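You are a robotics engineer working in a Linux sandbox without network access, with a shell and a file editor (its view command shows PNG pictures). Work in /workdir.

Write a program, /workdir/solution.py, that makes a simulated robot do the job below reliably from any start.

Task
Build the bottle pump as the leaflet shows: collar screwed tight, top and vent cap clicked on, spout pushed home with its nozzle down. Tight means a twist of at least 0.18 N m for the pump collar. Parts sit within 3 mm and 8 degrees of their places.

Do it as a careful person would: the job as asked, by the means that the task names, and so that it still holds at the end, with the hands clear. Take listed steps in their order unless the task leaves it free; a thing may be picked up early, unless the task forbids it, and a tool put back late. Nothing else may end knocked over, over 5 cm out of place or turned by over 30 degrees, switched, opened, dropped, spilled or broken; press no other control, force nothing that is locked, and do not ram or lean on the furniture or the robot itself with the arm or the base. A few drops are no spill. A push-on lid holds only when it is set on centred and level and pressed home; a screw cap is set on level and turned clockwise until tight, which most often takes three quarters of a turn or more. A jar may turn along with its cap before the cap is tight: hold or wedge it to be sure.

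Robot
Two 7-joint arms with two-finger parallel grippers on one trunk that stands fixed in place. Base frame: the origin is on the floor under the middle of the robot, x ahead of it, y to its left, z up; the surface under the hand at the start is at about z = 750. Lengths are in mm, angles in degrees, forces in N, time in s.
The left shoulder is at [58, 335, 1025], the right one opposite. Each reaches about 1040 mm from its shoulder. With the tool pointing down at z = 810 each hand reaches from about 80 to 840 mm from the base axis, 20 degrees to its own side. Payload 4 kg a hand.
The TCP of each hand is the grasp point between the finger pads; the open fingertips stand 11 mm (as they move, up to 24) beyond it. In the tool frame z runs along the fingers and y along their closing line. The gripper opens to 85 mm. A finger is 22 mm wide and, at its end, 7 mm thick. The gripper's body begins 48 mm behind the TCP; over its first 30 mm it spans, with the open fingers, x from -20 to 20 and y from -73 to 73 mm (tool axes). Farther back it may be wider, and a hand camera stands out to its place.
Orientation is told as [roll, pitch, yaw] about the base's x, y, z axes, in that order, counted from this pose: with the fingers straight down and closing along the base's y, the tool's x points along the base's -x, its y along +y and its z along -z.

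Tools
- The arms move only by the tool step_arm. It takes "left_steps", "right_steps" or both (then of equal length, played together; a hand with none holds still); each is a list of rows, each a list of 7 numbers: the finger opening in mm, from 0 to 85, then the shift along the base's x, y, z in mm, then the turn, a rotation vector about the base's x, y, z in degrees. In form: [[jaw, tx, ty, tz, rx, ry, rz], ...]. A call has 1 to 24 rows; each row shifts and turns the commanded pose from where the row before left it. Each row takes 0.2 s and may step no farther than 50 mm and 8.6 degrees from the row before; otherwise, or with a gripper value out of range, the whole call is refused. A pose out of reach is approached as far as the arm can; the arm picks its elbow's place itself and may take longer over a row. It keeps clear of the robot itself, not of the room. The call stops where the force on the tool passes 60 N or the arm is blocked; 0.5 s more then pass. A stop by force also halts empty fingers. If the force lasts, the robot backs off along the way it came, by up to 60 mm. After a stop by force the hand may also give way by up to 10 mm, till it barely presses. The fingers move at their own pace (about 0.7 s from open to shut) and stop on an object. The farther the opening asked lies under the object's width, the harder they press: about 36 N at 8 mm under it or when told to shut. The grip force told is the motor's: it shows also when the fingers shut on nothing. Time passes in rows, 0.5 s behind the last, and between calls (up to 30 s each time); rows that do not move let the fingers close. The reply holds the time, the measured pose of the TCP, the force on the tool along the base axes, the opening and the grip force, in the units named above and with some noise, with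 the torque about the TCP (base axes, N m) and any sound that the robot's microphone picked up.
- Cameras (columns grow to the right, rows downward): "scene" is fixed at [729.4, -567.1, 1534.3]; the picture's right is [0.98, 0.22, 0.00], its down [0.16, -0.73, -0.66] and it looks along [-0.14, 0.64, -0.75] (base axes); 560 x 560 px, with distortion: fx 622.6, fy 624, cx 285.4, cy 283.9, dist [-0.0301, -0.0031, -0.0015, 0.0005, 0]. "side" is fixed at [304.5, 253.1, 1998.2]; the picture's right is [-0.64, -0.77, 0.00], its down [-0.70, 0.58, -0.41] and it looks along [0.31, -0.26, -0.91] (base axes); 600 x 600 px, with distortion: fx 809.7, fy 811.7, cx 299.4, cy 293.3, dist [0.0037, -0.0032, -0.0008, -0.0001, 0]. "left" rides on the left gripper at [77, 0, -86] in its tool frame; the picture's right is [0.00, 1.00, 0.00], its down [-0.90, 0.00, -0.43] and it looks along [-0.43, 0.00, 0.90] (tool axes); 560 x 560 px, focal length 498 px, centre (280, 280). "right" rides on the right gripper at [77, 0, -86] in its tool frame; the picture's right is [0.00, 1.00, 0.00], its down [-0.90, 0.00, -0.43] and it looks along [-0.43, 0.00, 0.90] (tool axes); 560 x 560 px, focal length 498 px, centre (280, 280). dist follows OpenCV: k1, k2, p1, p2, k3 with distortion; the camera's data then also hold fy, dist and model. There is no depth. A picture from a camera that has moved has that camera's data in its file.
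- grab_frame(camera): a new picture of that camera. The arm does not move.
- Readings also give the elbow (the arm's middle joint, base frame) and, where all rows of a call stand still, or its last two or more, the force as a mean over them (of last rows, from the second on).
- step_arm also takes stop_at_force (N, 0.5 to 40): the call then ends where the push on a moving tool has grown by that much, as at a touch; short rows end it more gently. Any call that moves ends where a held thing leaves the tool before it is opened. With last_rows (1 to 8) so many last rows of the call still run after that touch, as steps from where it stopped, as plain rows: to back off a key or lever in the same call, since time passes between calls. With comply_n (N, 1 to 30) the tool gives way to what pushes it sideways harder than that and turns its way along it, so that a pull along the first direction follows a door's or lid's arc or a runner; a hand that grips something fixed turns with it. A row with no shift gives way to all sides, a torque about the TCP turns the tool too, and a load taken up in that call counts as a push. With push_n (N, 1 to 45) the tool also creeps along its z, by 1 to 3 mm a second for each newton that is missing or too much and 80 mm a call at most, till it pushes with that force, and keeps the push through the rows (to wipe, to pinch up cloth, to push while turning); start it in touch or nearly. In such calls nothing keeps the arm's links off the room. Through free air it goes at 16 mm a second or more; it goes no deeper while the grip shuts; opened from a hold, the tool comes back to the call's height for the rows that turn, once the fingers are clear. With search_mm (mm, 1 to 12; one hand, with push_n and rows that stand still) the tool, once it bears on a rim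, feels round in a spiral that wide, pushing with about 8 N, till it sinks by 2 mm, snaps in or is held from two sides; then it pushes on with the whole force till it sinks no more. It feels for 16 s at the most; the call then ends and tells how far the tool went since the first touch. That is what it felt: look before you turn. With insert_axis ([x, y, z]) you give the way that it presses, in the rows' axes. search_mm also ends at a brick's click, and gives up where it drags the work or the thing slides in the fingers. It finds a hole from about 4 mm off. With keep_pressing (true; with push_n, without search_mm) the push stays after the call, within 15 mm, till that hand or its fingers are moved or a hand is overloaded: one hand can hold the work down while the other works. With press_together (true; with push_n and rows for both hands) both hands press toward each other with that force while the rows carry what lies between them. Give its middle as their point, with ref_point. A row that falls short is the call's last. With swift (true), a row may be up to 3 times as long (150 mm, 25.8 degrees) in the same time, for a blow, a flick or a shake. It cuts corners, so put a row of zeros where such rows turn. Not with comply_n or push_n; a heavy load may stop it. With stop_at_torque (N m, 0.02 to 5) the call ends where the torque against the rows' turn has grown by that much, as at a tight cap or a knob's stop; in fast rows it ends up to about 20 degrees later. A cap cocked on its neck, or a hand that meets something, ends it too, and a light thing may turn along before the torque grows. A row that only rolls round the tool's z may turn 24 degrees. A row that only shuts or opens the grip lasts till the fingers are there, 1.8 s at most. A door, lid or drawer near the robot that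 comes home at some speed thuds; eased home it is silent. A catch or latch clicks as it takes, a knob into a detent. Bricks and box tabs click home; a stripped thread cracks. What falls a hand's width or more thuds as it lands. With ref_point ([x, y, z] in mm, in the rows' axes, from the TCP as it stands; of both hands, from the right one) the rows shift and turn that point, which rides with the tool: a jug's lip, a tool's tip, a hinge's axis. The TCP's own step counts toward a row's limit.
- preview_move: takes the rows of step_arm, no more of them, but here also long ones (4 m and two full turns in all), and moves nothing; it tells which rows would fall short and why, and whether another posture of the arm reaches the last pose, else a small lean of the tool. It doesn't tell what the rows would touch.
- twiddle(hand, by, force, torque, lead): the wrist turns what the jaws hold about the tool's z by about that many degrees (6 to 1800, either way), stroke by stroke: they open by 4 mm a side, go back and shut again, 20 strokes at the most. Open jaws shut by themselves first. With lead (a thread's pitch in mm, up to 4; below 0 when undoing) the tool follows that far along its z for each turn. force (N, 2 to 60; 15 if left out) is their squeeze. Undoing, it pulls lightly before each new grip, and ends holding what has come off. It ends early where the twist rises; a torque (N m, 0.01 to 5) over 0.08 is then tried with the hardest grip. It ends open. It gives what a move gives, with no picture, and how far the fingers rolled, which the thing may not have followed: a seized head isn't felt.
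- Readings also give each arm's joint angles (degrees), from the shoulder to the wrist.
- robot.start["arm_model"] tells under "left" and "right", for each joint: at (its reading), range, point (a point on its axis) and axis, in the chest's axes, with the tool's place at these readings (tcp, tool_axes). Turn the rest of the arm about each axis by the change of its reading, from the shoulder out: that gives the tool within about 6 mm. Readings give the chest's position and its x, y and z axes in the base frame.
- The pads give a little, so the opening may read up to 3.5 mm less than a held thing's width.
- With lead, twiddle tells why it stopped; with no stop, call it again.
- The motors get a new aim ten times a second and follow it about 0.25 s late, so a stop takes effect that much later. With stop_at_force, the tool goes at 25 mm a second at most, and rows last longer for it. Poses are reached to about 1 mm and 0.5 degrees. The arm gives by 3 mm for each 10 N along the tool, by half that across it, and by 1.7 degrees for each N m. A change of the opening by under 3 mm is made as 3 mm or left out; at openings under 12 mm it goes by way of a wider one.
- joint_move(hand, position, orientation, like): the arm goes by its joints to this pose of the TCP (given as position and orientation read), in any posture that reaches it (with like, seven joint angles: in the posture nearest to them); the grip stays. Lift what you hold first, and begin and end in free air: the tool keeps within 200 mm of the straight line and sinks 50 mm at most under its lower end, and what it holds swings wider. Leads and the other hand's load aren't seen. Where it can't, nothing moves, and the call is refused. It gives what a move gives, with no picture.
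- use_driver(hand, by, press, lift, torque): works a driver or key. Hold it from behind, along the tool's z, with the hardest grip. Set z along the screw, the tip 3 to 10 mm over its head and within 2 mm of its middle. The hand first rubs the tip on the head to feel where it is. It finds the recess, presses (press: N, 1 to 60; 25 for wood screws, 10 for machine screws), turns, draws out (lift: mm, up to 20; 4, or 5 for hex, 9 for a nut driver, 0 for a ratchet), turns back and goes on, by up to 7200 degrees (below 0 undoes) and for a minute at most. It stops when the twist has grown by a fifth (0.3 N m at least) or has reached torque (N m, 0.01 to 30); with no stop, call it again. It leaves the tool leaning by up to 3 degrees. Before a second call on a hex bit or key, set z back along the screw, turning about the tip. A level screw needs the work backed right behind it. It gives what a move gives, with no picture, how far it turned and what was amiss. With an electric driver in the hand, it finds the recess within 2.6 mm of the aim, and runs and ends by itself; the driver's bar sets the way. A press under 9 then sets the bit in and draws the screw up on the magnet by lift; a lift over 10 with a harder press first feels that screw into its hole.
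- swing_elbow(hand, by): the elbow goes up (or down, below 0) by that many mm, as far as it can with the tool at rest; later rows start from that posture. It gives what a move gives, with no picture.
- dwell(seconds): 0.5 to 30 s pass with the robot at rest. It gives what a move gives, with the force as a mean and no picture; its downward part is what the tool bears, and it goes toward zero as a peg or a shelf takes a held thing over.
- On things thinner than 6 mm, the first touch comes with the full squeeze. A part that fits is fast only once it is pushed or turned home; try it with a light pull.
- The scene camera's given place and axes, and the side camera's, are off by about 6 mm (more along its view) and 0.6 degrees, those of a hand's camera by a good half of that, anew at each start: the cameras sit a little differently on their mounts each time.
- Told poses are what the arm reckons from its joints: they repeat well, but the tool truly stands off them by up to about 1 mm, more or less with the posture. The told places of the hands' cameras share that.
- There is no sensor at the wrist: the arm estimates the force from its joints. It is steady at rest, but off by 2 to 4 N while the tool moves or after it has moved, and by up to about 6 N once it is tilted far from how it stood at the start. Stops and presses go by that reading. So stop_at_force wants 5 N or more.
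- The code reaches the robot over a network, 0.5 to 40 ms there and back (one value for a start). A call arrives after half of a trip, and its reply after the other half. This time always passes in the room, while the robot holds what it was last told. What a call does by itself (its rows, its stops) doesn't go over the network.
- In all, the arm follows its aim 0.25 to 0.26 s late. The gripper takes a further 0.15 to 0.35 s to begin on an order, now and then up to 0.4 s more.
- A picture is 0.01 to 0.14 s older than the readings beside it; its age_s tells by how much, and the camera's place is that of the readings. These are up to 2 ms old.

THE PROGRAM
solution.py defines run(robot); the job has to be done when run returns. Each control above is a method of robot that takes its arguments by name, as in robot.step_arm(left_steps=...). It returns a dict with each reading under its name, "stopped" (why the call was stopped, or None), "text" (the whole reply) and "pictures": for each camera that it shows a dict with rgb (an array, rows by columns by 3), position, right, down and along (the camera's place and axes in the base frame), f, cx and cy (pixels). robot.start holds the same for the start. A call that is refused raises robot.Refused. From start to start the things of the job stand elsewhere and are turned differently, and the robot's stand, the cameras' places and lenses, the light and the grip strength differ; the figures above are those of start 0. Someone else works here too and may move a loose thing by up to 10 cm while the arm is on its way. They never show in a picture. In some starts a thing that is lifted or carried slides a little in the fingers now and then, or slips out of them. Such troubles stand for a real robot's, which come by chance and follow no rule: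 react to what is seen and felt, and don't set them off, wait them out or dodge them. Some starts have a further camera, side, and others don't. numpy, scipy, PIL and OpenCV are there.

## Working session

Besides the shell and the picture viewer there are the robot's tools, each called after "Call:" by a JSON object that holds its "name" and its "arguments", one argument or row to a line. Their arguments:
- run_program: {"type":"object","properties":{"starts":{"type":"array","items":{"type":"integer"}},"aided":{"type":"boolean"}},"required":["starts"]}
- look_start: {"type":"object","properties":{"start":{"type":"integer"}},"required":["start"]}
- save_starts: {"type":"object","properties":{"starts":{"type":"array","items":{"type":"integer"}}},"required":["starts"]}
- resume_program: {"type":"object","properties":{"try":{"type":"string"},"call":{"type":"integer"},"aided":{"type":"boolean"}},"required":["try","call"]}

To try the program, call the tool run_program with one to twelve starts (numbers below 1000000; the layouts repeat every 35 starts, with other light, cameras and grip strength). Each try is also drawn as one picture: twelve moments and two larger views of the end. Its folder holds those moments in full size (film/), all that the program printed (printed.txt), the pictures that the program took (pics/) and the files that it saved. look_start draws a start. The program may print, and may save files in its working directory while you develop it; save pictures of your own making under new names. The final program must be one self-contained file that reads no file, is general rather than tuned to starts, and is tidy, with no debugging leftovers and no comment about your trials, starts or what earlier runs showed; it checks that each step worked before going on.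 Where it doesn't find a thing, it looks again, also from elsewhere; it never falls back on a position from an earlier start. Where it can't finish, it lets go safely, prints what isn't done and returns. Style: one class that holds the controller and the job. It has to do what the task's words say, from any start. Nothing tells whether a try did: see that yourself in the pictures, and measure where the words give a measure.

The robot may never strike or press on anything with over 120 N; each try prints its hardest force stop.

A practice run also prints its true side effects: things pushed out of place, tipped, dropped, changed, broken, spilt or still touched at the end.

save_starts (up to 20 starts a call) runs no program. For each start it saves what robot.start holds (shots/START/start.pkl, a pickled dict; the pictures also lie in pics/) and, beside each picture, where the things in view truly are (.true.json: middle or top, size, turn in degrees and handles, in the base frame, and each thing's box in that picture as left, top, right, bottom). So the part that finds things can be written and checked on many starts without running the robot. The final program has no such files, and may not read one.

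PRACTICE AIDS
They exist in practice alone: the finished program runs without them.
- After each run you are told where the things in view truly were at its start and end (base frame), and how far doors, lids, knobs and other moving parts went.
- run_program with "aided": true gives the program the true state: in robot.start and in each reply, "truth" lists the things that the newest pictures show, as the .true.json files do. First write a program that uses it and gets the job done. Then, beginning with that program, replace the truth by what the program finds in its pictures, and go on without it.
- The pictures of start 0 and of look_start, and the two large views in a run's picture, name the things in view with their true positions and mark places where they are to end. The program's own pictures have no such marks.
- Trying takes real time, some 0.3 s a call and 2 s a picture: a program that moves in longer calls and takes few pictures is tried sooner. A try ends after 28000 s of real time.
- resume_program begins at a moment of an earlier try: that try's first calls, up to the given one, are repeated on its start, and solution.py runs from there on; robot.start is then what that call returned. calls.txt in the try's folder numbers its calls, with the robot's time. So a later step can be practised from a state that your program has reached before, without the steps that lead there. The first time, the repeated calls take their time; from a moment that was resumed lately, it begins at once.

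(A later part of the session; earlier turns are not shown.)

```bash
cd /workdir && wc -l src/*.py && grep -n "best(" src/*.py && sed -n 170,290p src/d_find.py
```

```text
   90 src/a_geom.py
  163 src/b_shapes.py
  181 src/c_vision.py
  434 src/d_find.py
 1053 src/e_ctrl.py
    2 src/z_run.py
 1923 total
src/d_find.py:125:def best(fits):
src/d_find.py:133:    return best(fit(views, SHAPES[name], guess, leeway, axes, apply(inverse(guess), pivot), blockers) for guess in guesses)
src/d_find.py:217:    return best(candidates(views, grid, name, ways, taken, floor))
src/d_find.py:254:    merit, found = best([find_part(views, grid, name, [T[:3, :3]], taken, apply(T, surface(name)[0])[:, 2].min()),
src/e_ctrl.py:372:            return best(fit_part([view], name, guess, leeway, axes, tips) for guess, leeway in product(guesses, leeways))
src/e_ctrl.py:919:        T, support = best(fit([view], SHAPES["spout"], body @ guess @ pose(R=turn(X * roll)), [4, 0.5, 0.5, 12, droop, 1.5],
    score, T = colour_matches(views, grid, surface("tray", 4.5), headings, cloud_of({}), 1, TABLE)[0]
    if score > 0.4:
        T, _ = fit(views, SHAPES["tray"][1:5], T, [3, 3, 0, 0, 0, 1])
        ends = (T, T @ pose(R=turn(Z * 180)))
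        places["tray"] = max(ends, key=lambda end: fit(views, SHAPES["tray"][5:], end, [2, 2, 2, 0, 0, 0])[1])
    strips = np.array(list(product(range(-208, 209, 4), range(-18, 19, 4), [0])), float)
    colours = np.where(strips[:, 1] > 0, "grey", "wood")
    near_tray = np.vstack([cloud_of(places, 4.5) + (x, y, 0) for x, y in product((-20, 20), repeat=2)])
    score, T = colour_matches(views, grid, (strips, colours), headings[25:66], near_tray, 1, TABLE)[0]
    if score > 0.25:
        places["leaflet"] = fit(views, SHAPES["leaflet"], T, [3, 3, 0, 0, 0, 1])[0]
    return places


def attitudes(name, tilt=0):
    """The ways in which a part may rest: as it is laid out, or tilted from that by so many degrees."""
    round_about = [turn(Z * yaw) for yaw in range(0, 360, 10)]
    if name == "spout":
        return [R @ turn(X * roll) for R in round_about for roll in (0, 60, 95, 120, -60, -95, -120)]
    if name == "body":
        return [R @ turn(Y * 97) @ turn(Z * spin) for R in round_about for spin in (90, -90)] if tilt else round_about
    return [R @ turn(Y * tilt) for R in {0: round_about[:1], 45: round_about[::2], 90: round_about[:18]}[tilt]]


def taken_by(places, name):
    """Points of the things among which a part cannot be."""
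    return cloud_of({key: T for key, T in places.items() if key not in ("tray", name)})


def candidates(views, grid, name, ways, taken, floor=TABLE + 2, extras=(), either_end=False):
    """(merit, pose) pairs for a part that rests on the grid in one of these ways, away from the taken points.

    The four best matches of its colours are tried, and then the best at a few other spots.
    """
    matches = colour_matches(views, grid, painted_points(SHAPES[name] + list(extras)), ways, taken, 10, floor)
    tried = []
    for k, (score, T) in enumerate(matches):
        spot = apply(T, middle(name))
        fresh = len(tried) < 10 and score > 0.3 * matches[0][0] and all(np.linalg.norm(spot - other) > 40 for other in tried)
        if k == 0 or (k < 4 and score > 0.5 * matches[0][0]) or fresh:
            tried.append(spot)
            for guess in [T, flipped(name, T)][:1 + either_end]:
                found, support = refine(views, name, guess, extras)
                yield np.sqrt(max(score, 0)) * support ** 2 * (0.96 if found[2, 2] < -0.7 else 1), found


def find_part(views, grid, name, ways, taken, floor=TABLE + 2):
    return best(candidates(views, grid, name, ways, taken, floor))


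def find_by_edges(views, name, T, extras=()):
    """(merit, pose) of a part near T by its edges alone, which still show where shadows spoil its colour."""
    found, support = refine(views, name, T, extras)
    return 0.5 * support ** 2, found


def find_stray(views, grid, name, taken, extras=(), last=None):
    """The likeliest (merit, pose) of a part that may have fallen any way up, not where the views show the taken points.

    Close views of its last pose also show if it leans on something; in them, a pose that explains more edges counts for more.
    """
    def rank(pair):
        edges = sum(len(visible_edges(view, SHAPES[name], pair[1])[0]) for view in views) if close else 1
        return pair[0] * np.sqrt(edges)

    close = last is not None
    for view in views:
        uv, free = project(view, taken), np.ones_like(colour_map(view, "open"))
        free[tuple(uv[in_frame(view, uv, 0)].astype(int).T[::-1])] = 0
        view.maps["open"] *= cv2.morphologyEx(free, cv2.MORPH_OPEN, np.ones((11, 11)))
    tilts = (0,) if name == "spout" else (0, 45, 90) if close and name in TWO_ENDED else (0, 90)
    pairs = [pair for tilt in tilts for pair in candidates(views, grid, name, attitudes(name, tilt), taken,
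                                                           extras=extras, either_end=name in TWO_ENDED)]
    return max(pairs + [find_by_edges(views, name, last, extras)] if close else pairs, key=rank)


def grid_around(name, T, margin=25):
    points = apply(T, surface(name)[0])
    return make_grid(points.min(0)[:2] - margin, points.max(0)[:2] + margin, 2)


def find_again(views, name, T, taken):
    """(merit, pose) of a part that is expected to rest as at T; it has no merit if it is rather seen on its side."""
    grid = grid_around(name, T)
    merit, found = best([find_part(views, grid, name, [T[:3, :3]], taken, apply(T, surface(name)[0])[:, 2].min()),
                         find_by_edges(views, name, T)])
    if name not in ("body", "spout"):
        rival, lying = find_part(views, grid, name, attitudes(name, 90), taken)
        if rival > 1.3 * merit and not stands(lying):
            return 0, lying
    return merit, found


def shows(view, name, T, others):
    """Whether a part at T would be in the picture, clear of the fingers and of the other (shape, pose) things."""
    points = apply(T, surface(name, 6.0)[0])
    uv = project(view, points)
    return np.mean(in_frame(view, uv) * sample(colour_map(view, "open"), uv) * ~hidden(points, view.camera[:3, 3], others)) > 0.8


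# ------------------------------------------------------------------ planning

WRIST, NEAREST, REACH = 310, 268, 726
EYE = np.array([77.0, 0.0, -86.0])
HAND_BOXES = [box(low, high, "dark") for low, high in (((-20, -45, -80), (20, 45, -48)), ((-45, -45, -310), (45, 45, -80)),
                                                       ((58, -22, -108), (96, 22, -68)), ((0, -45, -190), (96, 45, -140)),
                                                       ((-70, -35, -140), (0, 35, -110)))]


def part(width, tips, band, seat=(0, 0, 0), press=6, slack=3.5):
    """width: between the pads; tips: of the fingers, and band: the middle of what they can hold, above its foot;
    seat: of its foot on the body, met within slack when it is pressed down."""
    return Record(width=width, tips=tips, band=band, seat=np.array(seat, float), press=press, slack=slack)


PARTS = {
    "body": part(50, 72, 82),
    "top": part(52, 4, 8, (0, 0, 133.4), press=20, slack=1),
    "collar": part(58, 4, 8, (0, 0, 90), slack=6),
    "bellows": part(42, 24, 32, (0, 0, 84), press=11),
    "valve": part(14, 18, 25, (0, 0, 78)),
```

```bash
cd /workdir && sed -n 120,135p src/d_find.py && cat /tmp/off.py && cat /tmp/t6.py && cat /tmp/t5.py
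```

```text
def flipped(name, T):
    """The part in the same place with its ends swapped."""
    return T @ pose(2 * middle(name)[2] * Z, turn(X * 180))


def best(fits):
    """The (pose, support) pair with the most support."""
    return max(fits, key=lambda pair: pair[1])


def fit_part(views, name, T, leeway, axes, pivot, blockers=()):
    """As fit, about a pivot in the base frame; the spring's wire may begin anywhere round its axis."""
    guesses = [T @ pose(R=turn(Z * spin)) for spin in range(0, 360, 60 if name == "spring" else 360)]
    return best(fit(views, SHAPES[name], guess, leeway, axes, apply(inverse(guess), pivot), blockers) for guess in guesses)


import sys,re,pickle,glob,json,time,numpy as np,cv2
sys.path.insert(0,'/workdir')
from types import SimpleNamespace as Record
src=''.join(open(f).read() for f in sorted(glob.glob('/workdir/src/[a-e]_*.py')))
exec(src)
def note(*a,**k): pass
def TN(name): return name if name in('vent cap','spring cap') else 'pump '+name
def load(run,n):
    d=pickle.load(open(f'{run}/p{n:03d}.pkl','rb')); p=dict(d['p']); p['rgb']=cv2.imdecode(p['rgb'],1); h=d['hand']; l=d['l']
    R=Rotation.from_euler('xyz',l[h+'_orientation'],degrees=True).as_matrix()
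    d['view']=make_view(p,d['mount'][h],pose(l[h+'_position'],R@DOWN),l[h+'_gripper_width']); return d
def raw(run,n,hand='left',opening=85):
    j=json.load(open(f'{run}/pics/{n}_{hand}.json')); j['rgb']=cv2.imread(f'{run}/pics/{n}_{hand}.png')[...,::-1].copy()
    C=pose(j['position'],np.array([j['right'],j['down'],j['along']]).T)
    M=pose(EYE,np.array([[0,1,0],[-.903,0,-.43],[-.43,0,.903]]).T)
    return make_view(j,pose(),C@inverse(M),opening)
def pairs(run):
    L=open(run+'/log.txt').read().splitlines(); ins=[]
    for s in L:
        m=re.match(r'\[\d+ p(\d+) \d+s\] (inspect|both) ([a-z ]+?) (?:[\d.]+ )?(err|at)',s)
        if m and m[2]=='inspect': ins.append(int(m[1]))
        elif m: yield m[3],ins[-2:]
exec(open('/tmp/off.py').read())
import final_068 as OLD
r='/workdir/runs/069_start26'
T0=find_stray([raw(r,'323'),raw(r,'328')],make_grid((480,-60),(620,90),2.5),'bellows',cloud_of({}))[1]
ims=[]
for n in ('332','408','412','425'):
    for f in (OLD.find_stray,find_stray):
        v=raw(r,n); m,T=f([v],grid_around('bellows',T0),'bellows',cloud_of({}),close=True)
        print(n,'%.2f'%m,apply(T,middle('bellows')).round(),angle(T[:3,2],Z).round(),end=' | ')
    U,s=refine([v],'bellows',T0); print('support at known %.2f'%s,'colour',[round(colour_matches([v],grid_around('bellows',T0),painted_points(SHAPES['bellows']),attitudes('bellows',t),cloud_of({}),1)[0][0],2) for t in (0,90)])
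    im=np.clip(v.image[...,::-1]*1.3,0,255).astype(np.uint8)
    for u in project(v,apply(U,visible_edges(v,SHAPES['bellows'],U)[0])): cv2.circle(im,(int(u[0]),int(u[1])),1,(0,0,255),-1)
    ims.append(np.vstack([im,cv2.cvtColor((colour_map(v,'white')*255).astype(np.uint8),8)]))
cv2.imwrite('/tmp/m.png',cv2.resize(np.hstack(ims),None,fx=.7,fy=.7))
exec(open('/tmp/off.py').read())
import final_068 as OLD, copy
r='/workdir/runs/069_start26'
sv=[raw(r,n) for n in '012 017 021 026 030'.split()]
places=find_furniture(sv)
for name in PARTS:
    t=time.time(); m,T=find_part(sv,make_grid(*REACHABLE,2.5),name,attitudes(name),taken_by(places,name)); t1=time.time()-t
    t=time.time(); m0,T0=OLD.find_part(sv,make_grid(*REACHABLE,2.5),name,attitudes(name),taken_by(places,name)); places[name]=T
    print(name,'%.2f %.2f'%(m,m0),apply(T,middle(name)).round(),'%.1fs %.1fs'%(t1,time.time()-t))
keep={k:places[k] for k in ('leaflet','collar','top','spout')}
import os
ns=sorted(f[:3] for f in os.listdir(r+'/pics') if f.endswith('left.png') and 320<int(f[:3])<440)
print([(n,np.round(json.load(open(f'{r}/pics/{n}_left.json'))['position']).tolist()) for n in ns])
for grp in (['323','328'],ns[2:5]):
  for f in (OLD.find_stray,find_stray):
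    v=[raw(r,n) for n in grp]; spots=np.array([x.camera[:2,3] for x in v]); t=time.time()
    m,T=f(v,make_grid(spots.min(0)-260,spots.max(0)+260,2.5),'bellows',taken_by(keep,'bellows'))
    print(grp,'%.2f'%m,apply(T,middle('bellows')).round(),angle(T[:3,2],Z).round(),'%.1fs'%(time.time()-t))
w=[load('/workdir/runs/070_start61',n) for n in (47,48)]; D=w[1]
for f in (OLD.find_part,find_part):
    m,T=f([x['view'] for x in w],grid_around('bellows',D['places']['bellows'],120),'bellows',attitudes('bellows'),taken_by(D['places'],'bellows')); print('%.2f'%m,apply(T,middle('bellows')).round())
```

```bash
cd /workdir && sed -n 1,560p src/e_ctrl.py
```

```text
# ------------------------------------------------------------ controller, job

HANDS = ("left", "right")
SIDE = {"left": 1, "right": -1}
OTHER = {"left": "right", "right": "left"}
TOWARD_RIGHT, TOWARD_LEFT = -95, 85
EASY_JOINTS = [0, 15, -10, 110, 5, 55, 0]
WRIST_BEND = 5
GIVE = 0.5       # mm per N of a press along the tool
OVERTRAVEL = 16  # how far past its seat a part is pushed if nothing resists
FOUND = 0.12
DISPLACED = 100  # how far someone else may move a part
ATTEMPTS = 10


class PumpBuilder:
    """A step that goes wrong raises RuntimeError; persist() then takes stock and tries it again."""

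    def __init__(self, robot):
        self.robot = robot
        self.state = robot.start
        self.troubles = (RuntimeError, LookupError, ValueError, robot.Refused)
        self.shoulder = {hand: np.array(robot.start["arm_model"][hand]["point"][1]) + robot.start["chest position"]
                         for hand in HANDS}
        self.opening = {hand: 85.0 for hand in HANDS}
        self.mount = {hand: pose() for hand in HANDS}
        self.places = {}        # things on the table, in the base frame
        self.fitted = {}        # parts on the pump, in the body's frame
        self.clicked = set()    # parts that were heard to snap on
        self.missing = set()    # parts that are not where they were last seen
        self.doubtful = set()   # parts that a look in passing did not bear out
        self.strays = set()     # parts that have been missing, and may lie any way up
        self.load = None        # the part being carried: its hand, name and pose in the tool's frame
        self.steadying = False  # whether the right hand holds the pump
        self.choice = []        # the hand and pose chosen last
        self.unlucky = []       # choices that were followed by trouble
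        self.least_merit = FOUND
        self.heard = ""
        self.survey_views = []

    # ---- readings and plain moves

    def call(self, control, **arguments):
        reply = getattr(self.robot, control)(**arguments)
        self.state = {**self.state, "heard": "", **reply}
        self.heard += str(self.state["heard"])
        return reply.get("stopped")

    def tool(self, hand):
        R = Rotation.from_euler("xyz", self.state[hand + "_orientation"], degrees=True).as_matrix()
        return pose(self.state[hand + "_position"], R @ DOWN)

    def width(self, hand):
        return self.state[hand + "_gripper_width"]

    def force(self, hand):
        return np.array(self.state[hand + "_wrist_force"])

    def play(self, hand, steps, **options):
        """Runs (shift, turn) steps; returns why they were stopped, or None."""
        rows = [[float(v) for v in (self.opening[hand], *shift, *rotation)] for shift, rotation in steps]
        stopped = None
        while rows and not stopped:
            stopped, rows = self.call("step_arm", **{hand + "_steps": rows[:24]}, **options), rows[24:]
        if self.load and self.has_slipped_out():
            lost, self.load = self.load, None
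            self.places[lost.name] = self.tool(lost.hand) @ lost.pose
            self.missing.add(lost.name)
            raise RuntimeError(f"the {lost.name} has left the fingers")
        return stopped

    def has_slipped_out(self):
        return self.width(self.load.hand) < PARTS[self.load.name].width - 4.5

    def carries(self, hand):
        return self.load is not None and self.load.hand == hand

    def rest(self, hand, rows=1):
        self.play(hand, [(np.zeros(3), np.zeros(3))] * rows)

    def jaws(self, hand, opening):
        self.opening[hand] = float(np.clip(opening, 0, 85))
        self.rest(hand)

    def open_if_empty(self, hand):
        if not self.carries(hand):
            self.opening[hand] = 85.0

    def is_at(self, hand, goal, mm, degrees):
        miss = inverse(self.tool(hand)) @ goal
        return np.linalg.norm(miss[:3, 3]) < mm and np.linalg.norm(turn_of(miss[:3, :3])) < degrees

    def follow(self, hand, steps, goal):
        """Plays steps that lead to the goal, and sees that the hand gets there."""
        stopped = self.play(hand, steps)
        if stopped or not self.is_at(hand, goal, 6, 4):
            raise RuntimeError(f"the {hand} hand did not get to {goal[:3, 3].round()} ({stopped or 'out of reach'})")

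    def glide(self, hand, goal, pace=40.0):
        self.follow(hand, steps_through([self.tool(hand), goal], pace), goal)

    def creep(self, hand, goal):
        """Moves slowly along the tool to the goal; tells whether it got there before it touched anything."""
        self.play(hand, steps_through([self.tool(hand), goal], 5), stop_at_force=8)
        return (goal[:3, 3] - self.tool(hand)[:3, 3]) @ goal[:3, 2] < 2.5

    def nudge(self, hand, shift, pace=40.0, **options):
        n = int(np.linalg.norm(shift) / pace) + 1
        return self.play(hand, [(np.asarray(shift, float) / n, np.zeros(3))] * n, **options)

    def settle(self, hand, goal, within=0.4):
        for _ in range(4):
            if not self.is_at(hand, goal, within, 0.5):
                self.glide(hand, goal)

    def can_play(self, hand, steps):
        """Asks the robot whether the arm can follow the steps."""
        size = len(steps) // 24 + 1
        rows = []
        for k in range(0, len(steps), size):
            R = np.eye(3)
            for _, rotation in steps[k:k + size]:
                R = turn(rotation) @ R
            rows.append([float(v) for v in (self.opening[hand], *sum(s for s, _ in steps[k:k + size]), *turn_of(R))])
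        return not rows or "fall short" not in self.robot.preview_move(**{hand + "_steps": rows})["text"]

    # ---- moves among the things

    def things(self):
        return {**self.places, **{name: self.places["body"] @ T for name, T in self.fitted.items() if "body" in self.places}}

    def cloud_without(self, name):
        return cloud_of({key: T for key, T in self.things().items() if key != name}, 3.0)

    def route(self, hand, *goals):
        """Steps over everything to the first goal, if the arm can follow them and go on to the other goals.

        The hand turns the way that does not wind the wrist up. A part is carried slowly, and no higher than need be.
        """
        start, goal, loaded = self.tool(hand), goals[0], self.carries(hand)
        sweep = wrap(bearing(goal[:3, 3] - self.shoulder[hand]) - bearing(start[:3, 3] - self.shoulder[hand]))
        long_way = abs(self.winding(hand, start) + tilt_and_twist(start, goal)[1] + sweep - self.winding(hand, goal)) > 180
        poses = self.raised(hand, between(start, goal, 29, long_way), loaded and "body" not in self.missing)
        steps = steps_through([start, *poses, goal], 16 if loaded else 40)
        note("carry", self.load.name, [round(T[2, 3] - TABLE) for T in poses]) if loaded and self.load.name == "spout" else 0
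        return steps if self.can_play(hand, steps + steps_through(list(goals))) else None

    def raised(self, hand, poses, low=False):
        """The poses lifted clear of everything, and of wherever a doubtful part may be.

        On a low way, the long spout is given room to droop in the fingers.
        """
        carried = hand_points(self.opening[hand])
        if self.carries(hand):
            for droop in (-35, 0, 35) if low and self.load.name == "spout" else (0,):
                held = moved(self.load.pose, np.r_[0, 0, 0, Y * droop], np.eye(3), Z * fingertip(self.width(hand)))
                carried = np.vstack([carried, apply(held, surface(self.load.name, 6)[0])])
        doubtful = cloud_of({name: T for name, T in self.places.items() if name in self.doubtful}, 8.0)
        spread = [doubtful + (x, y, 0) for x, y in product(np.linspace(-DISPLACED, DISPLACED, 7), repeat=2)]
        return lifted(poses, carried, np.vstack([cloud_of(self.things(), 4.0), *spread]), low)

    def travel(self, hand, *goals):
        """Goes over everything to the first of the goals that the arm can reach, from a fresh posture if need be."""
        for afresh in (False, True):
            if afresh:
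                self.unwind(hand)
            for goal in goals:
                steps = self.route(hand, goal)
                if steps is not None:
                    return self.follow(hand, steps, goal)
        raise RuntimeError(f"the {hand} arm has no way to where it is needed")

    def parked(self, hand):
        return pose((350, 380 * SIDE[hand], 1000), tool_axes(180))

    def park(self, hand):
        if not self.is_at(hand, self.parked(hand), 10, 10):
            self.open_if_empty(hand)
            self.travel(hand, self.parked(hand))

    def unwind(self, hand):
        """Parks an arm by its joints, in a posture that leaves each of them room to turn."""
        easy = np.abs(np.array(self.state[hand + "_joint angles"]) - EASY_JOINTS).max() < 60
        if not (easy and self.is_at(hand, self.parked(hand), 10, 10)):
            self.nudge(hand, Z * max(TABLE + 250 - self.tool(hand)[2, 3], 0))
            self.nudge(hand, (Z / 5 - X) * max(self.tool(hand)[0, 3] - 550, 0))
            with suppress(self.robot.Refused):
                self.call("joint_move", hand=hand, position=self.parked(hand)[:3, 3].tolist(),
                          orientation=[0, 0, 180], like=EASY_JOINTS)

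    def make_room(self, hand):
        """Takes the other arm out of the way."""
        if hand == "right":
            self.unsteady()
        if not self.steadying:
            self.park(OTHER[hand])

    def within_reach(self, hand, T):
        return NEAREST < np.linalg.norm(T[:3, 3] - WRIST * T[:3, 2] - self.shoulder[hand]) < REACH

    def winding(self, hand, T):
        """How far a tool pose twists the wrist from its middle."""
        easy = swing(-Z, T[:3, 2]) @ tool_axes(bearing(T[:3, 3] - self.shoulder[hand]) + 180)
        return turn_of(easy.T @ T[:3, :3])[2]

    def strain(self, hand, T):
        """How awkward a tool pose is for the arm; infinite if out of reach, or if the forearm would sweep low over the pump."""
        twist, wrist = abs(self.winding(hand, T)), apply(T, -WRIST * Z)
        crossing = wrist[2] < TABLE + 250 and SIDE[hand] * wrist[1] < 110
        reached = self.within_reach(hand, T) and self.within_reach(hand, shifted(T, 50 * (Z - T[:3, 2])))
        return (twist / 100) ** 2 if twist < 150 and reached and not crossing else np.inf

    def choose(self, name, options, width, margin, wanted=5.0, least=0.8):
        """The (cost, hand, tool pose) option that best combines a low cost, an easy posture and room for the hand.

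        The hand needs room both shut to the width and opened by the margin. Choices that ended in trouble cost more.
        """
        def alike(hand, T, choices):
            return sum(hand == other and np.abs(T - U)[:3, :3].max() < 0.3 and np.abs(T - U).max() < 25 for other, U in choices)

        queue = [(cost + self.strain(hand, T) + 2 * alike(hand, T, self.unlucky), k, None)
                 for k, (cost, hand, T) in enumerate(options)]
        heapify(queue)
        everything, others = cloud_of(self.things(), 3.0), self.cloud_without(name)
        refused = []
        while queue and queue[0][0] < np.inf and len(refused) < 8:
            cost, k, gap = heappop(queue)
            _, hand, T = options[k]
            if alike(hand, T, refused):
                continue
            if gap is None:
                gap = min(clearance(T, width + margin, everything), clearance(T, width, others))
                if gap > least and clearance(T, width + 3, everything) > 0:
                    heappush(queue, (cost + 1.2 * max(wanted - gap, 0), k, gap))
                continue
            self.make_room(hand)
            if self.route(hand, T @ pose(-50 * Z), T) is not None:
                note("choose", hand, "cost %.1f gap %.1f yaw %.0f tilt %.0f" % (cost, gap, bearing(-T[:3, 0]), angle(T[:3, 2], -Z)))
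                self.choice = [(hand, T)]
                return hand, T
            refused.append((hand, T))
        return None, None

    # ---- looking

    def look(self, hand):
        self.rest(hand)
        self.call("grab_frame", camera=hand)
        return make_view(self.state["pictures"][hand], self.mount[hand], self.tool(hand), self.width(hand))

    def view_from_above(self, hand, x, y, height, ahead=0.0):
        """Looks down from over (x, y), or from as near to that as the arm reaches, at a point that far ahead of it."""
        outward = unit((np.array([x, y, 0]) - self.shoulder[hand]) * [1, 1, 0])
        eyes = [np.array([x, y, TABLE + height]) - back * outward for back in sorted(range(-200, 500, 40), key=abs)]
        goals = [camera_pose(eye, swing(-Z, (x + ahead, y, TABLE) - eye) @ tool_axes(180 - 90 * SIDE[hand], 25.5), 0)
                 for eye in eyes]
        self.open_if_empty(hand)
        self.travel(hand, *[goal for goal in goals if self.within_reach(hand, goal)][:6])
        view = self.look(hand)
        if self.carries(hand):
            points = surface(self.load.name)[0]
            view.blockers.append(([box(points.min(0), points.max(0), "dark")], view.tool @ self.load.pose))
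        return view

    def survey(self):
        """Looks over the table."""
        self.unwind("right")
        self.unwind("left")
        self.survey_views = [self.view_from_above("left", 620, y, 450, ahead)
                             for y, ahead in ((420, -20), (290, 70), (160, -20), (30, 70), (-100, 0))]
        self.read_survey()

    def read_survey(self):
        """Notes the furniture, and the parts that have no place yet, as far as the survey shows them."""
        self.places.update(find_furniture(self.survey_views))
        for name in [name for name in PARTS if name not in self.places]:
            merit, T = find_part(self.survey_views, make_grid(*REACHABLE, 2.5), name, attitudes(name),
                                 taken_by(self.places, name))
            note("survey", name, merit, T=T)
            if merit > FOUND / 2:
                self.places[name] = T
        self.missing = set(PARTS) - set(self.places)

    def waiting(self):
        """The parts that wait for their turn."""
        return [name for name in PARTS if name in self.places and name not in {"body", *self.missing, *self.strays}]

    def solids_beside(self, name):
        return [(SHAPES[key], T) for key, T in self.things().items() if key not in (name, "tray")]

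    def check_waiting(self, views):
        """A waiting part that the views should show is doubtful unless they do."""
        for name in self.waiting():
            showing = [view for view in views if shows(view, name, self.places[name], self.solids_beside(name))]
            if showing and refine(showing, name, self.places[name])[1] > 0.42:
                self.doubtful.discard(name)
            elif showing:
                note("doubtful", name, T=self.places[name])
                self.doubtful.add(name)

    def take_stock(self):
        """Looks over the waiting parts and finds again any that was moved, so that the hand does not run into it."""
< truncated lines 303-304 >
...     x, y, _ = (spots.min(0) + spots.max(0)) / 2
        self.make_room("left")
        views = [self.view_from_above("left", x, y + aside, 450) for aside in (130, -130)]
        self.check_waiting(views)
        for name in [name for name in self.waiting() if name in self.doubtful]:
            merit, T = find_part(views, grid_around(name, self.places[name], DISPLACED + 20), name, attitudes(name),
                                 taken_by(self.things(), name))
            note("tracked", name, merit, T=T)
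            if merit > 1.5 * FOUND:
                self.places[name] = T
                self.doubtful.remove(name)

    def search(self, name, decoys=()):
        """Finds a missing part: around its last place, then all over the table from both sides, but not at the decoys.

        After a search in vain, a fainter likeness will do.
        """
        self.missing.add(name)
        self.strays.add(name)
        self.unsteady()
        rounds = [("left", [(x, y, 430) for y in (460, 240, 20)]) for x in (680, 400)]
        rounds += [("right", [(x, y, 430) for y in (20, -200, -420)]) for x in (680, 400)]
        if name in self.places:
            x, y = apply(self.places[name], middle(name))[:2]
            hand = self.load.hand if self.load else "left" if y > -60 else "right"
            rounds.insert(0, (hand, [(x, y + 60, 380), (x, y - 60, 380)]))
        others, extras = (self.places, self.fittings()) if name == "body" else (self.things(), ())
        for hand, stations in rounds:
            self.make_room(hand)
            views = [self.view_from_above(hand, *station) for station in stations]
            spots = np.array(stations)[:, :2]
            grid = make_grid(spots.min(0) - 260, spots.max(0) + 260, 2.5)
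            merit, T = find_stray(views, grid, name, np.vstack([taken_by(others, name), *decoys]), extras)
            note("search", name, merit, T=T)
            if merit > self.least_merit:
                self.places[name] = T
                self.missing.remove(name)
                if name == "body" and stands(T):
                    self.places[name] = upright(T)
                    self.strays.remove(name)
                return
        self.least_merit = max(0.75 * self.least_merit, FOUND / 2)
        raise RuntimeError(f"the {name} is nowhere to be seen")

    def fittings(self, without=None):
        """The solids of the parts on the pump, in the body's frame."""
        return [Record(**{**vars(solid), "frame": T @ solid.frame})
                for name, T in self.fitted.items() for solid in SHAPES[name] if name not in ("spring", without)]

    def locate_pump(self, view, without=None):
        """Finds the pump near its last place, leaving a doubtful part out of account."""
        blockers = [(SHAPES[without], self.places["body"] @ self.fitted[without])] if without in self.fitted else []
        if self.load:
            blockers.append((SHAPES[self.load.name], view.tool @ self.load.pose))
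        shape = SHAPES["body"] + self.fittings(without)
        T, support = fit([view], shape, self.places["body"], [4, 4, 0, 0, 0, 4], blockers=blockers)
        note("pump", "body", support, T=T)
        if support < 0.42 or not stands(T):
            self.missing.add("body")
            raise RuntimeError("the pump is not where it stood")
        self.places["body"] = T

    def locate_load(self, view):
        """Finds how the part sits in the fingers, where it may have swivelled or slid; if by much, it counts as fallen."""
        name, before, axes = self.load.name, view.tool @ self.load.pose, view.tool[:3, :3]
        tips = apply(view.tool, Z * fingertip(PARTS[name].width))

        def best_fit(guesses, *leeways):
            return best(fit_part([view], name, guess, leeway, axes, tips) for guess, leeway in product(guesses, leeways))

        (T, support), slid = (best_fit([before], [1.5, 1, slide, 0.3, 0.3, 1],
                                       [1.5, 1, slide, 1, 1 if name == "spring" else 4, 1])
                              for slide in (0.4, 5))
        if abs((slid[0] - before)[:3, 3] @ axes[:, 2]) > (3.5 if name == "spring" else 2) and slid[1] > support + 0.01:
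            T, support = slid
        if support < 0.42:
            far = best_fit([moved(shifted(before, axes @ (aside, 0, down)), np.r_[0, 0, 0, 0, swivel, 0], axes, tips)
                            for aside, down, swivel in product((-12, 0, 12), (2, 10, 18), (-36, -18, 0, 18, 36))],
                           [4, 1, 4, 1, 8, 1])
            if far[1] > support + 0.1:
                T, support = far
        if name in self.strays and name in TWO_ENDED:
            reverse = best_fit([flipped(name, T)], [1.5, 1, 2, 1, 4, 1])
            note("reverse", name, support, reverse[1])
            if reverse[1] > support + 0.05:
                T, support = reverse
        note("load", name, support, (inverse(view.tool) @ T - self.load.pose)[:3, 3].round(1), T=T)
        if support > 0.33:
            self.load.pose = inverse(view.tool) @ T
        axis, aside = 0 if name == "spout" else 2, (apply(T, middle(name)) - apply(before, middle(name))) @ axes[:, 0]
        self.load.fallen |= support <= 0.33 or angle(T[:3, axis], before[:3, axis]) > 15 or abs(aside) > 10

    def sight_on_pump(self, name, T, back=0):
        """Looks down on the pump; returns the pose near T at which a part is seen there, or None."""
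        hand = "left" if self.steadying else min(HANDS, key=lambda side: np.linalg.norm(self.tool(side)[:3, 3] - T[:3, 3]))
        self.make_room(hand)
        self.opening[hand] = 85.0
        R = tool_axes(bearing(-self.tool(hand)[:3, 0]))
        self.travel(hand, pose(np.r_[T[:2, 3], self.pump_top() + 42] - back * R[:, 0], R))
        view, on_body = self.look(hand), inverse(self.places["body"]) @ T
        self.locate_pump(view, without=name)
        body = self.places["body"]
        T, pump = body @ on_body, [(SHAPES["body"] + self.fittings(name), body)]
        T, support = fit_part([view], name, T, [0.6, 0.6, 2.5, 2, 2, 0], np.eye(3), T[:3, 3], pump)
        merit = np.sqrt(colour_share(view, name, T, pump)) * support ** 2
        note("seat", name, support, merit, (inverse(body @ on_body) @ T)[:3, 3].round(1), round(angle(T[:3, 2], Z)), T=T)
        return T if merit > FOUND else None

    def pump_top(self):
        return cloud_of({name: T for name, T in self.things().items() if name == "body" or name in self.fitted})[:, 2].max()

    def calibrate(self, hand):
        """Learns how the hand's camera sits from four views of the body."""
        self.make_room(hand)
        self.opening[hand] = 85.0
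        body, views = self.places["body"], []
        for yaw, lean, distance in ((90, 0, 190), (180, 25, 260), (240, -25, 200), (270, 0, 190)):
            R = tool_axes(bearing(body[:3, 3] - self.shoulder[hand]) + yaw, lean)
            self.travel(hand, camera_pose(body[:3, 3] + Z * 80, R, distance))
            views.append(self.look(hand))
        mount, body, support = fit_mount(views, SHAPES["body"], body)
        note("mount", "body", support, mount[:3, 3].round(1), turn_of(mount[:3, :3]).round(2), T=body)
        if support < 0.45:
            self.missing.add("body")
            raise RuntimeError("the body did not stand still for the camera")
        self.mount[hand], self.places["body"] = self.mount[hand] @ mount, body
        if hand == "left":
            for view in self.survey_views:
                view.camera = view.camera @ mount
            for name in set(PARTS) & set(self.places) - {"body"}:
                self.places[name] = refine(self.survey_views, name, self.places[name])[0]
            self.read_survey()

    # ---- picking and laying down

    def plan_grasp(self, name, hands, target=None):
        """The hand, its pose and its opening for taking a part; the jaws open less where there is little room."""
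        T = self.places[name]
        grasps = spout_grasps(T) if name == "spout" else standing_grasps(name, T) if stands(T) else fallen_grasps(name, T)
        toll = 8 if name in ("spout", "vent cap") else 0.5
        options = [(cost + toll * (hand == "right"), hand, G) for cost, G in grasps for hand in hands]
        if target is not None and stands(T):
            options = [(cost + self.strain(hand, target @ inverse(T) @ G), hand, G) for cost, hand, G in options]
        for limit, (margin, least, graze) in product((FUTILE, np.inf), ((23, 3, 0), (11, 2, 0), (7, 0.5, 1.5))[name != "body":]):
            raised = [(cost, hand, shifted(G, Z * graze)) for cost, hand, G in options if cost < limit]
            hand, goal = self.choose(name, raised, PARTS[name].width, margin, least=least)
            if hand:
                return hand, shifted(goal, -Z * graze), float(PARTS[name].width + margin)
        if name in self.strays and apply(T, surface(name)[0])[:, 2].min() < TABLE + 20:
            self.push_clear(name)
        self.missing.add(name)
        raise RuntimeError(f"there is no way to take hold of the {name}")

    def push_clear(self, name):
        """Slides a part away from whatever leaves the fingers no room to take it."""
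        options = [(cost, hand, T @ pose(R=turn(Z * twist)))
                   for cost, T in pushes(name, self.places[name], self.cloud_without(name))
                   for hand in HANDS for twist in (0, 90, 180, 270)]
        hand, goal = self.choose(name, options, 0, 0, wanted=3)
        if hand:
            self.opening[hand] = 0.0
            self.travel(hand, shifted(goal, Z * 40))
            if self.creep(hand, goal):
                way = unit((apply(self.places[name], middle(name)) - goal[:3, 3]) * [1, 1, 0])
                self.nudge(hand, way * 45, 3, stop_at_force=10)
                self.nudge(hand, -way * 5)
            self.nudge(hand, Z * 60)

    def sightings(self, hand, name, stations, finder):
        """Looks at a part from each station (a list of tool poses that would do); tells whether it stayed where it was seen."""
        taken = taken_by(self.places if name == "body" else self.things(), name)
        self.opening[hand], views = 85.0, []
        for station in stations:
            self.travel(hand, *station)
            views.append(self.look(hand))
            last = self.places[name]
            merit, T = finder(views, last, taken)
            note("inspect", name, merit, T=T)
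            if merit < self.least_merit:
                self.missing.add(name)
                return False
            self.places[name] = T
        self.places[name] = settled(views, name, T, self.places.get("tray"))
        note("both", name, T=self.places[name])
        self.check_waiting(views)
        self.doubtful.discard(name)
        first, second = (apply(U, middle(name)) for U in (last, T))
        return np.linalg.norm(np.cross(second - first, unit(first - views[0].camera[:3, 3]))) < 6

    def inspect(self, name, target=None):
        """Two close looks on the way to a grasp; returns the hand that took them if the part is there."""
        hand, goal, _ = self.plan_grasp(name, HANDS, target)
        rise = (apply(self.places[name], surface(name)[0])[:, 2].max() - goal[2, 3] + 36) / -goal[2, 2]
        aside = 50 * np.sign((self.shoulder[hand] - goal[:3, 3]) @ goal[:3, 1])
        stations = [[goal @ pose((0, aside * share, -rise - 55 * share)) for share in shares] for shares in ((1, 0.6, 0.3), (0,))]
        return self.sightings(hand, name, stations, lambda views, T, taken: find_again(views[-1:], name, T, taken)) and [hand]

    def inspect_stray(self, name, leans):
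        """Looks at a part that may lie any way up, with the tool at each of the leans; returns the hands if it is there."""
        points, centre = apply(self.places[name], surface(name, 8.0)[0]), apply(self.places[name], middle(name))
        others = self.solids_beside(name)
        hand = "left" if centre[1] > -60 else "right"
        self.make_room(hand)
        self.opening[hand] = 85.0

        def awkwardness(T):
            return self.strain(hand, T) + T[2, 3] / 30 + 8 * hidden(points, apply(T, EYE), others).mean()

        def station(wanted):
            distance, poses = 135 + np.ptp(surface(name)[0], axis=0).max(), []
            for lean in (wanted, 48, 25):
                around = [self.raised(hand, [camera_pose(centre, tool_axes(yaw, lean), distance)])[0]
                          for yaw in range(0, 360, 30)]
                poses += sorted((T for T in around if self.within_reach(hand, T)), key=awkwardness)[:6]
            return poses

        def finder(views, T, taken):
            return find_stray(views, grid_around(name, T), name, taken, self.fittings() if name == "body" else (), last=T)

        return self.sightings(hand, name, [station(lean) for lean in leans], finder) and HANDS

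    def pick(self, name, target=None):
        """Takes a part with the hand that suits it, and that can bring it to the target pose if there is one."""
        self.unsteady()
        for hand in HANDS:
            if self.state[hand + "_joint angles"][WRIST_BEND] < 0:
                self.unwind(hand)
        decoys = []
        for attempt, leans in enumerate([(25, -10), (-10, 25), (25, -10), (5, -15), (25, -10)]):
            if name in self.missing:
                self.search(name, decoys[1:])
            if attempt < 2 and set(self.waiting()) - {name}:
                self.take_stock()
            doubted = set(self.doubtful)
            if name == "spout":
                self.prepare_for_spout()
            hands = self.inspect_stray(name, leans) if name in self.strays else self.inspect(name, target)
            if hands and (attempt or self.doubtful <= doubted):
                return self.grasp(name, *self.plan_grasp(name, hands, target))
            if name in self.missing:
                decoys.append(apply(self.places[name], surface(name)[0]))
        raise RuntimeError(f"the {name} does not stay where it is seen")

    def grasp(self, name, hand, goal, opening, away=None):
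        """Shuts the hand on a part, and lifts it a little or draws it away by the given shift."""
        spec, T = PARTS[name], self.places[name]
        over = goal @ pose(-Z * (apply(T, surface(name)[0])[:, 2].max() - goal[2, 3] + 30) / -goal[2, 2])
        self.opening[hand] = opening
        self.travel(hand, over)
        self.settle(hand, over, 0.7)
        if self.creep(hand, goal):
            self.jaws(hand, spec.width - 8)
        note("grip", name, self.width(hand), self.state[hand + "_gripper_force"], "short %.1f" % ((goal[:3, 3] - self.tool(hand)[:3, 3]) @ goal[:3, 2]), "tips %.1f" % (apply(self.tool(hand), Z * fingertip(spec.width))[2] - TABLE), "axis %.1f" % (apply(T, (58, 0, 0))[2] - TABLE))
        if not -3.5 < self.width(hand) - spec.width < (1.6 if stands(T) or name == "spout" else 3):
            self.let_go(hand)
            self.missing.add(name)
            raise RuntimeError(f"the fingers missed the {name}")
```

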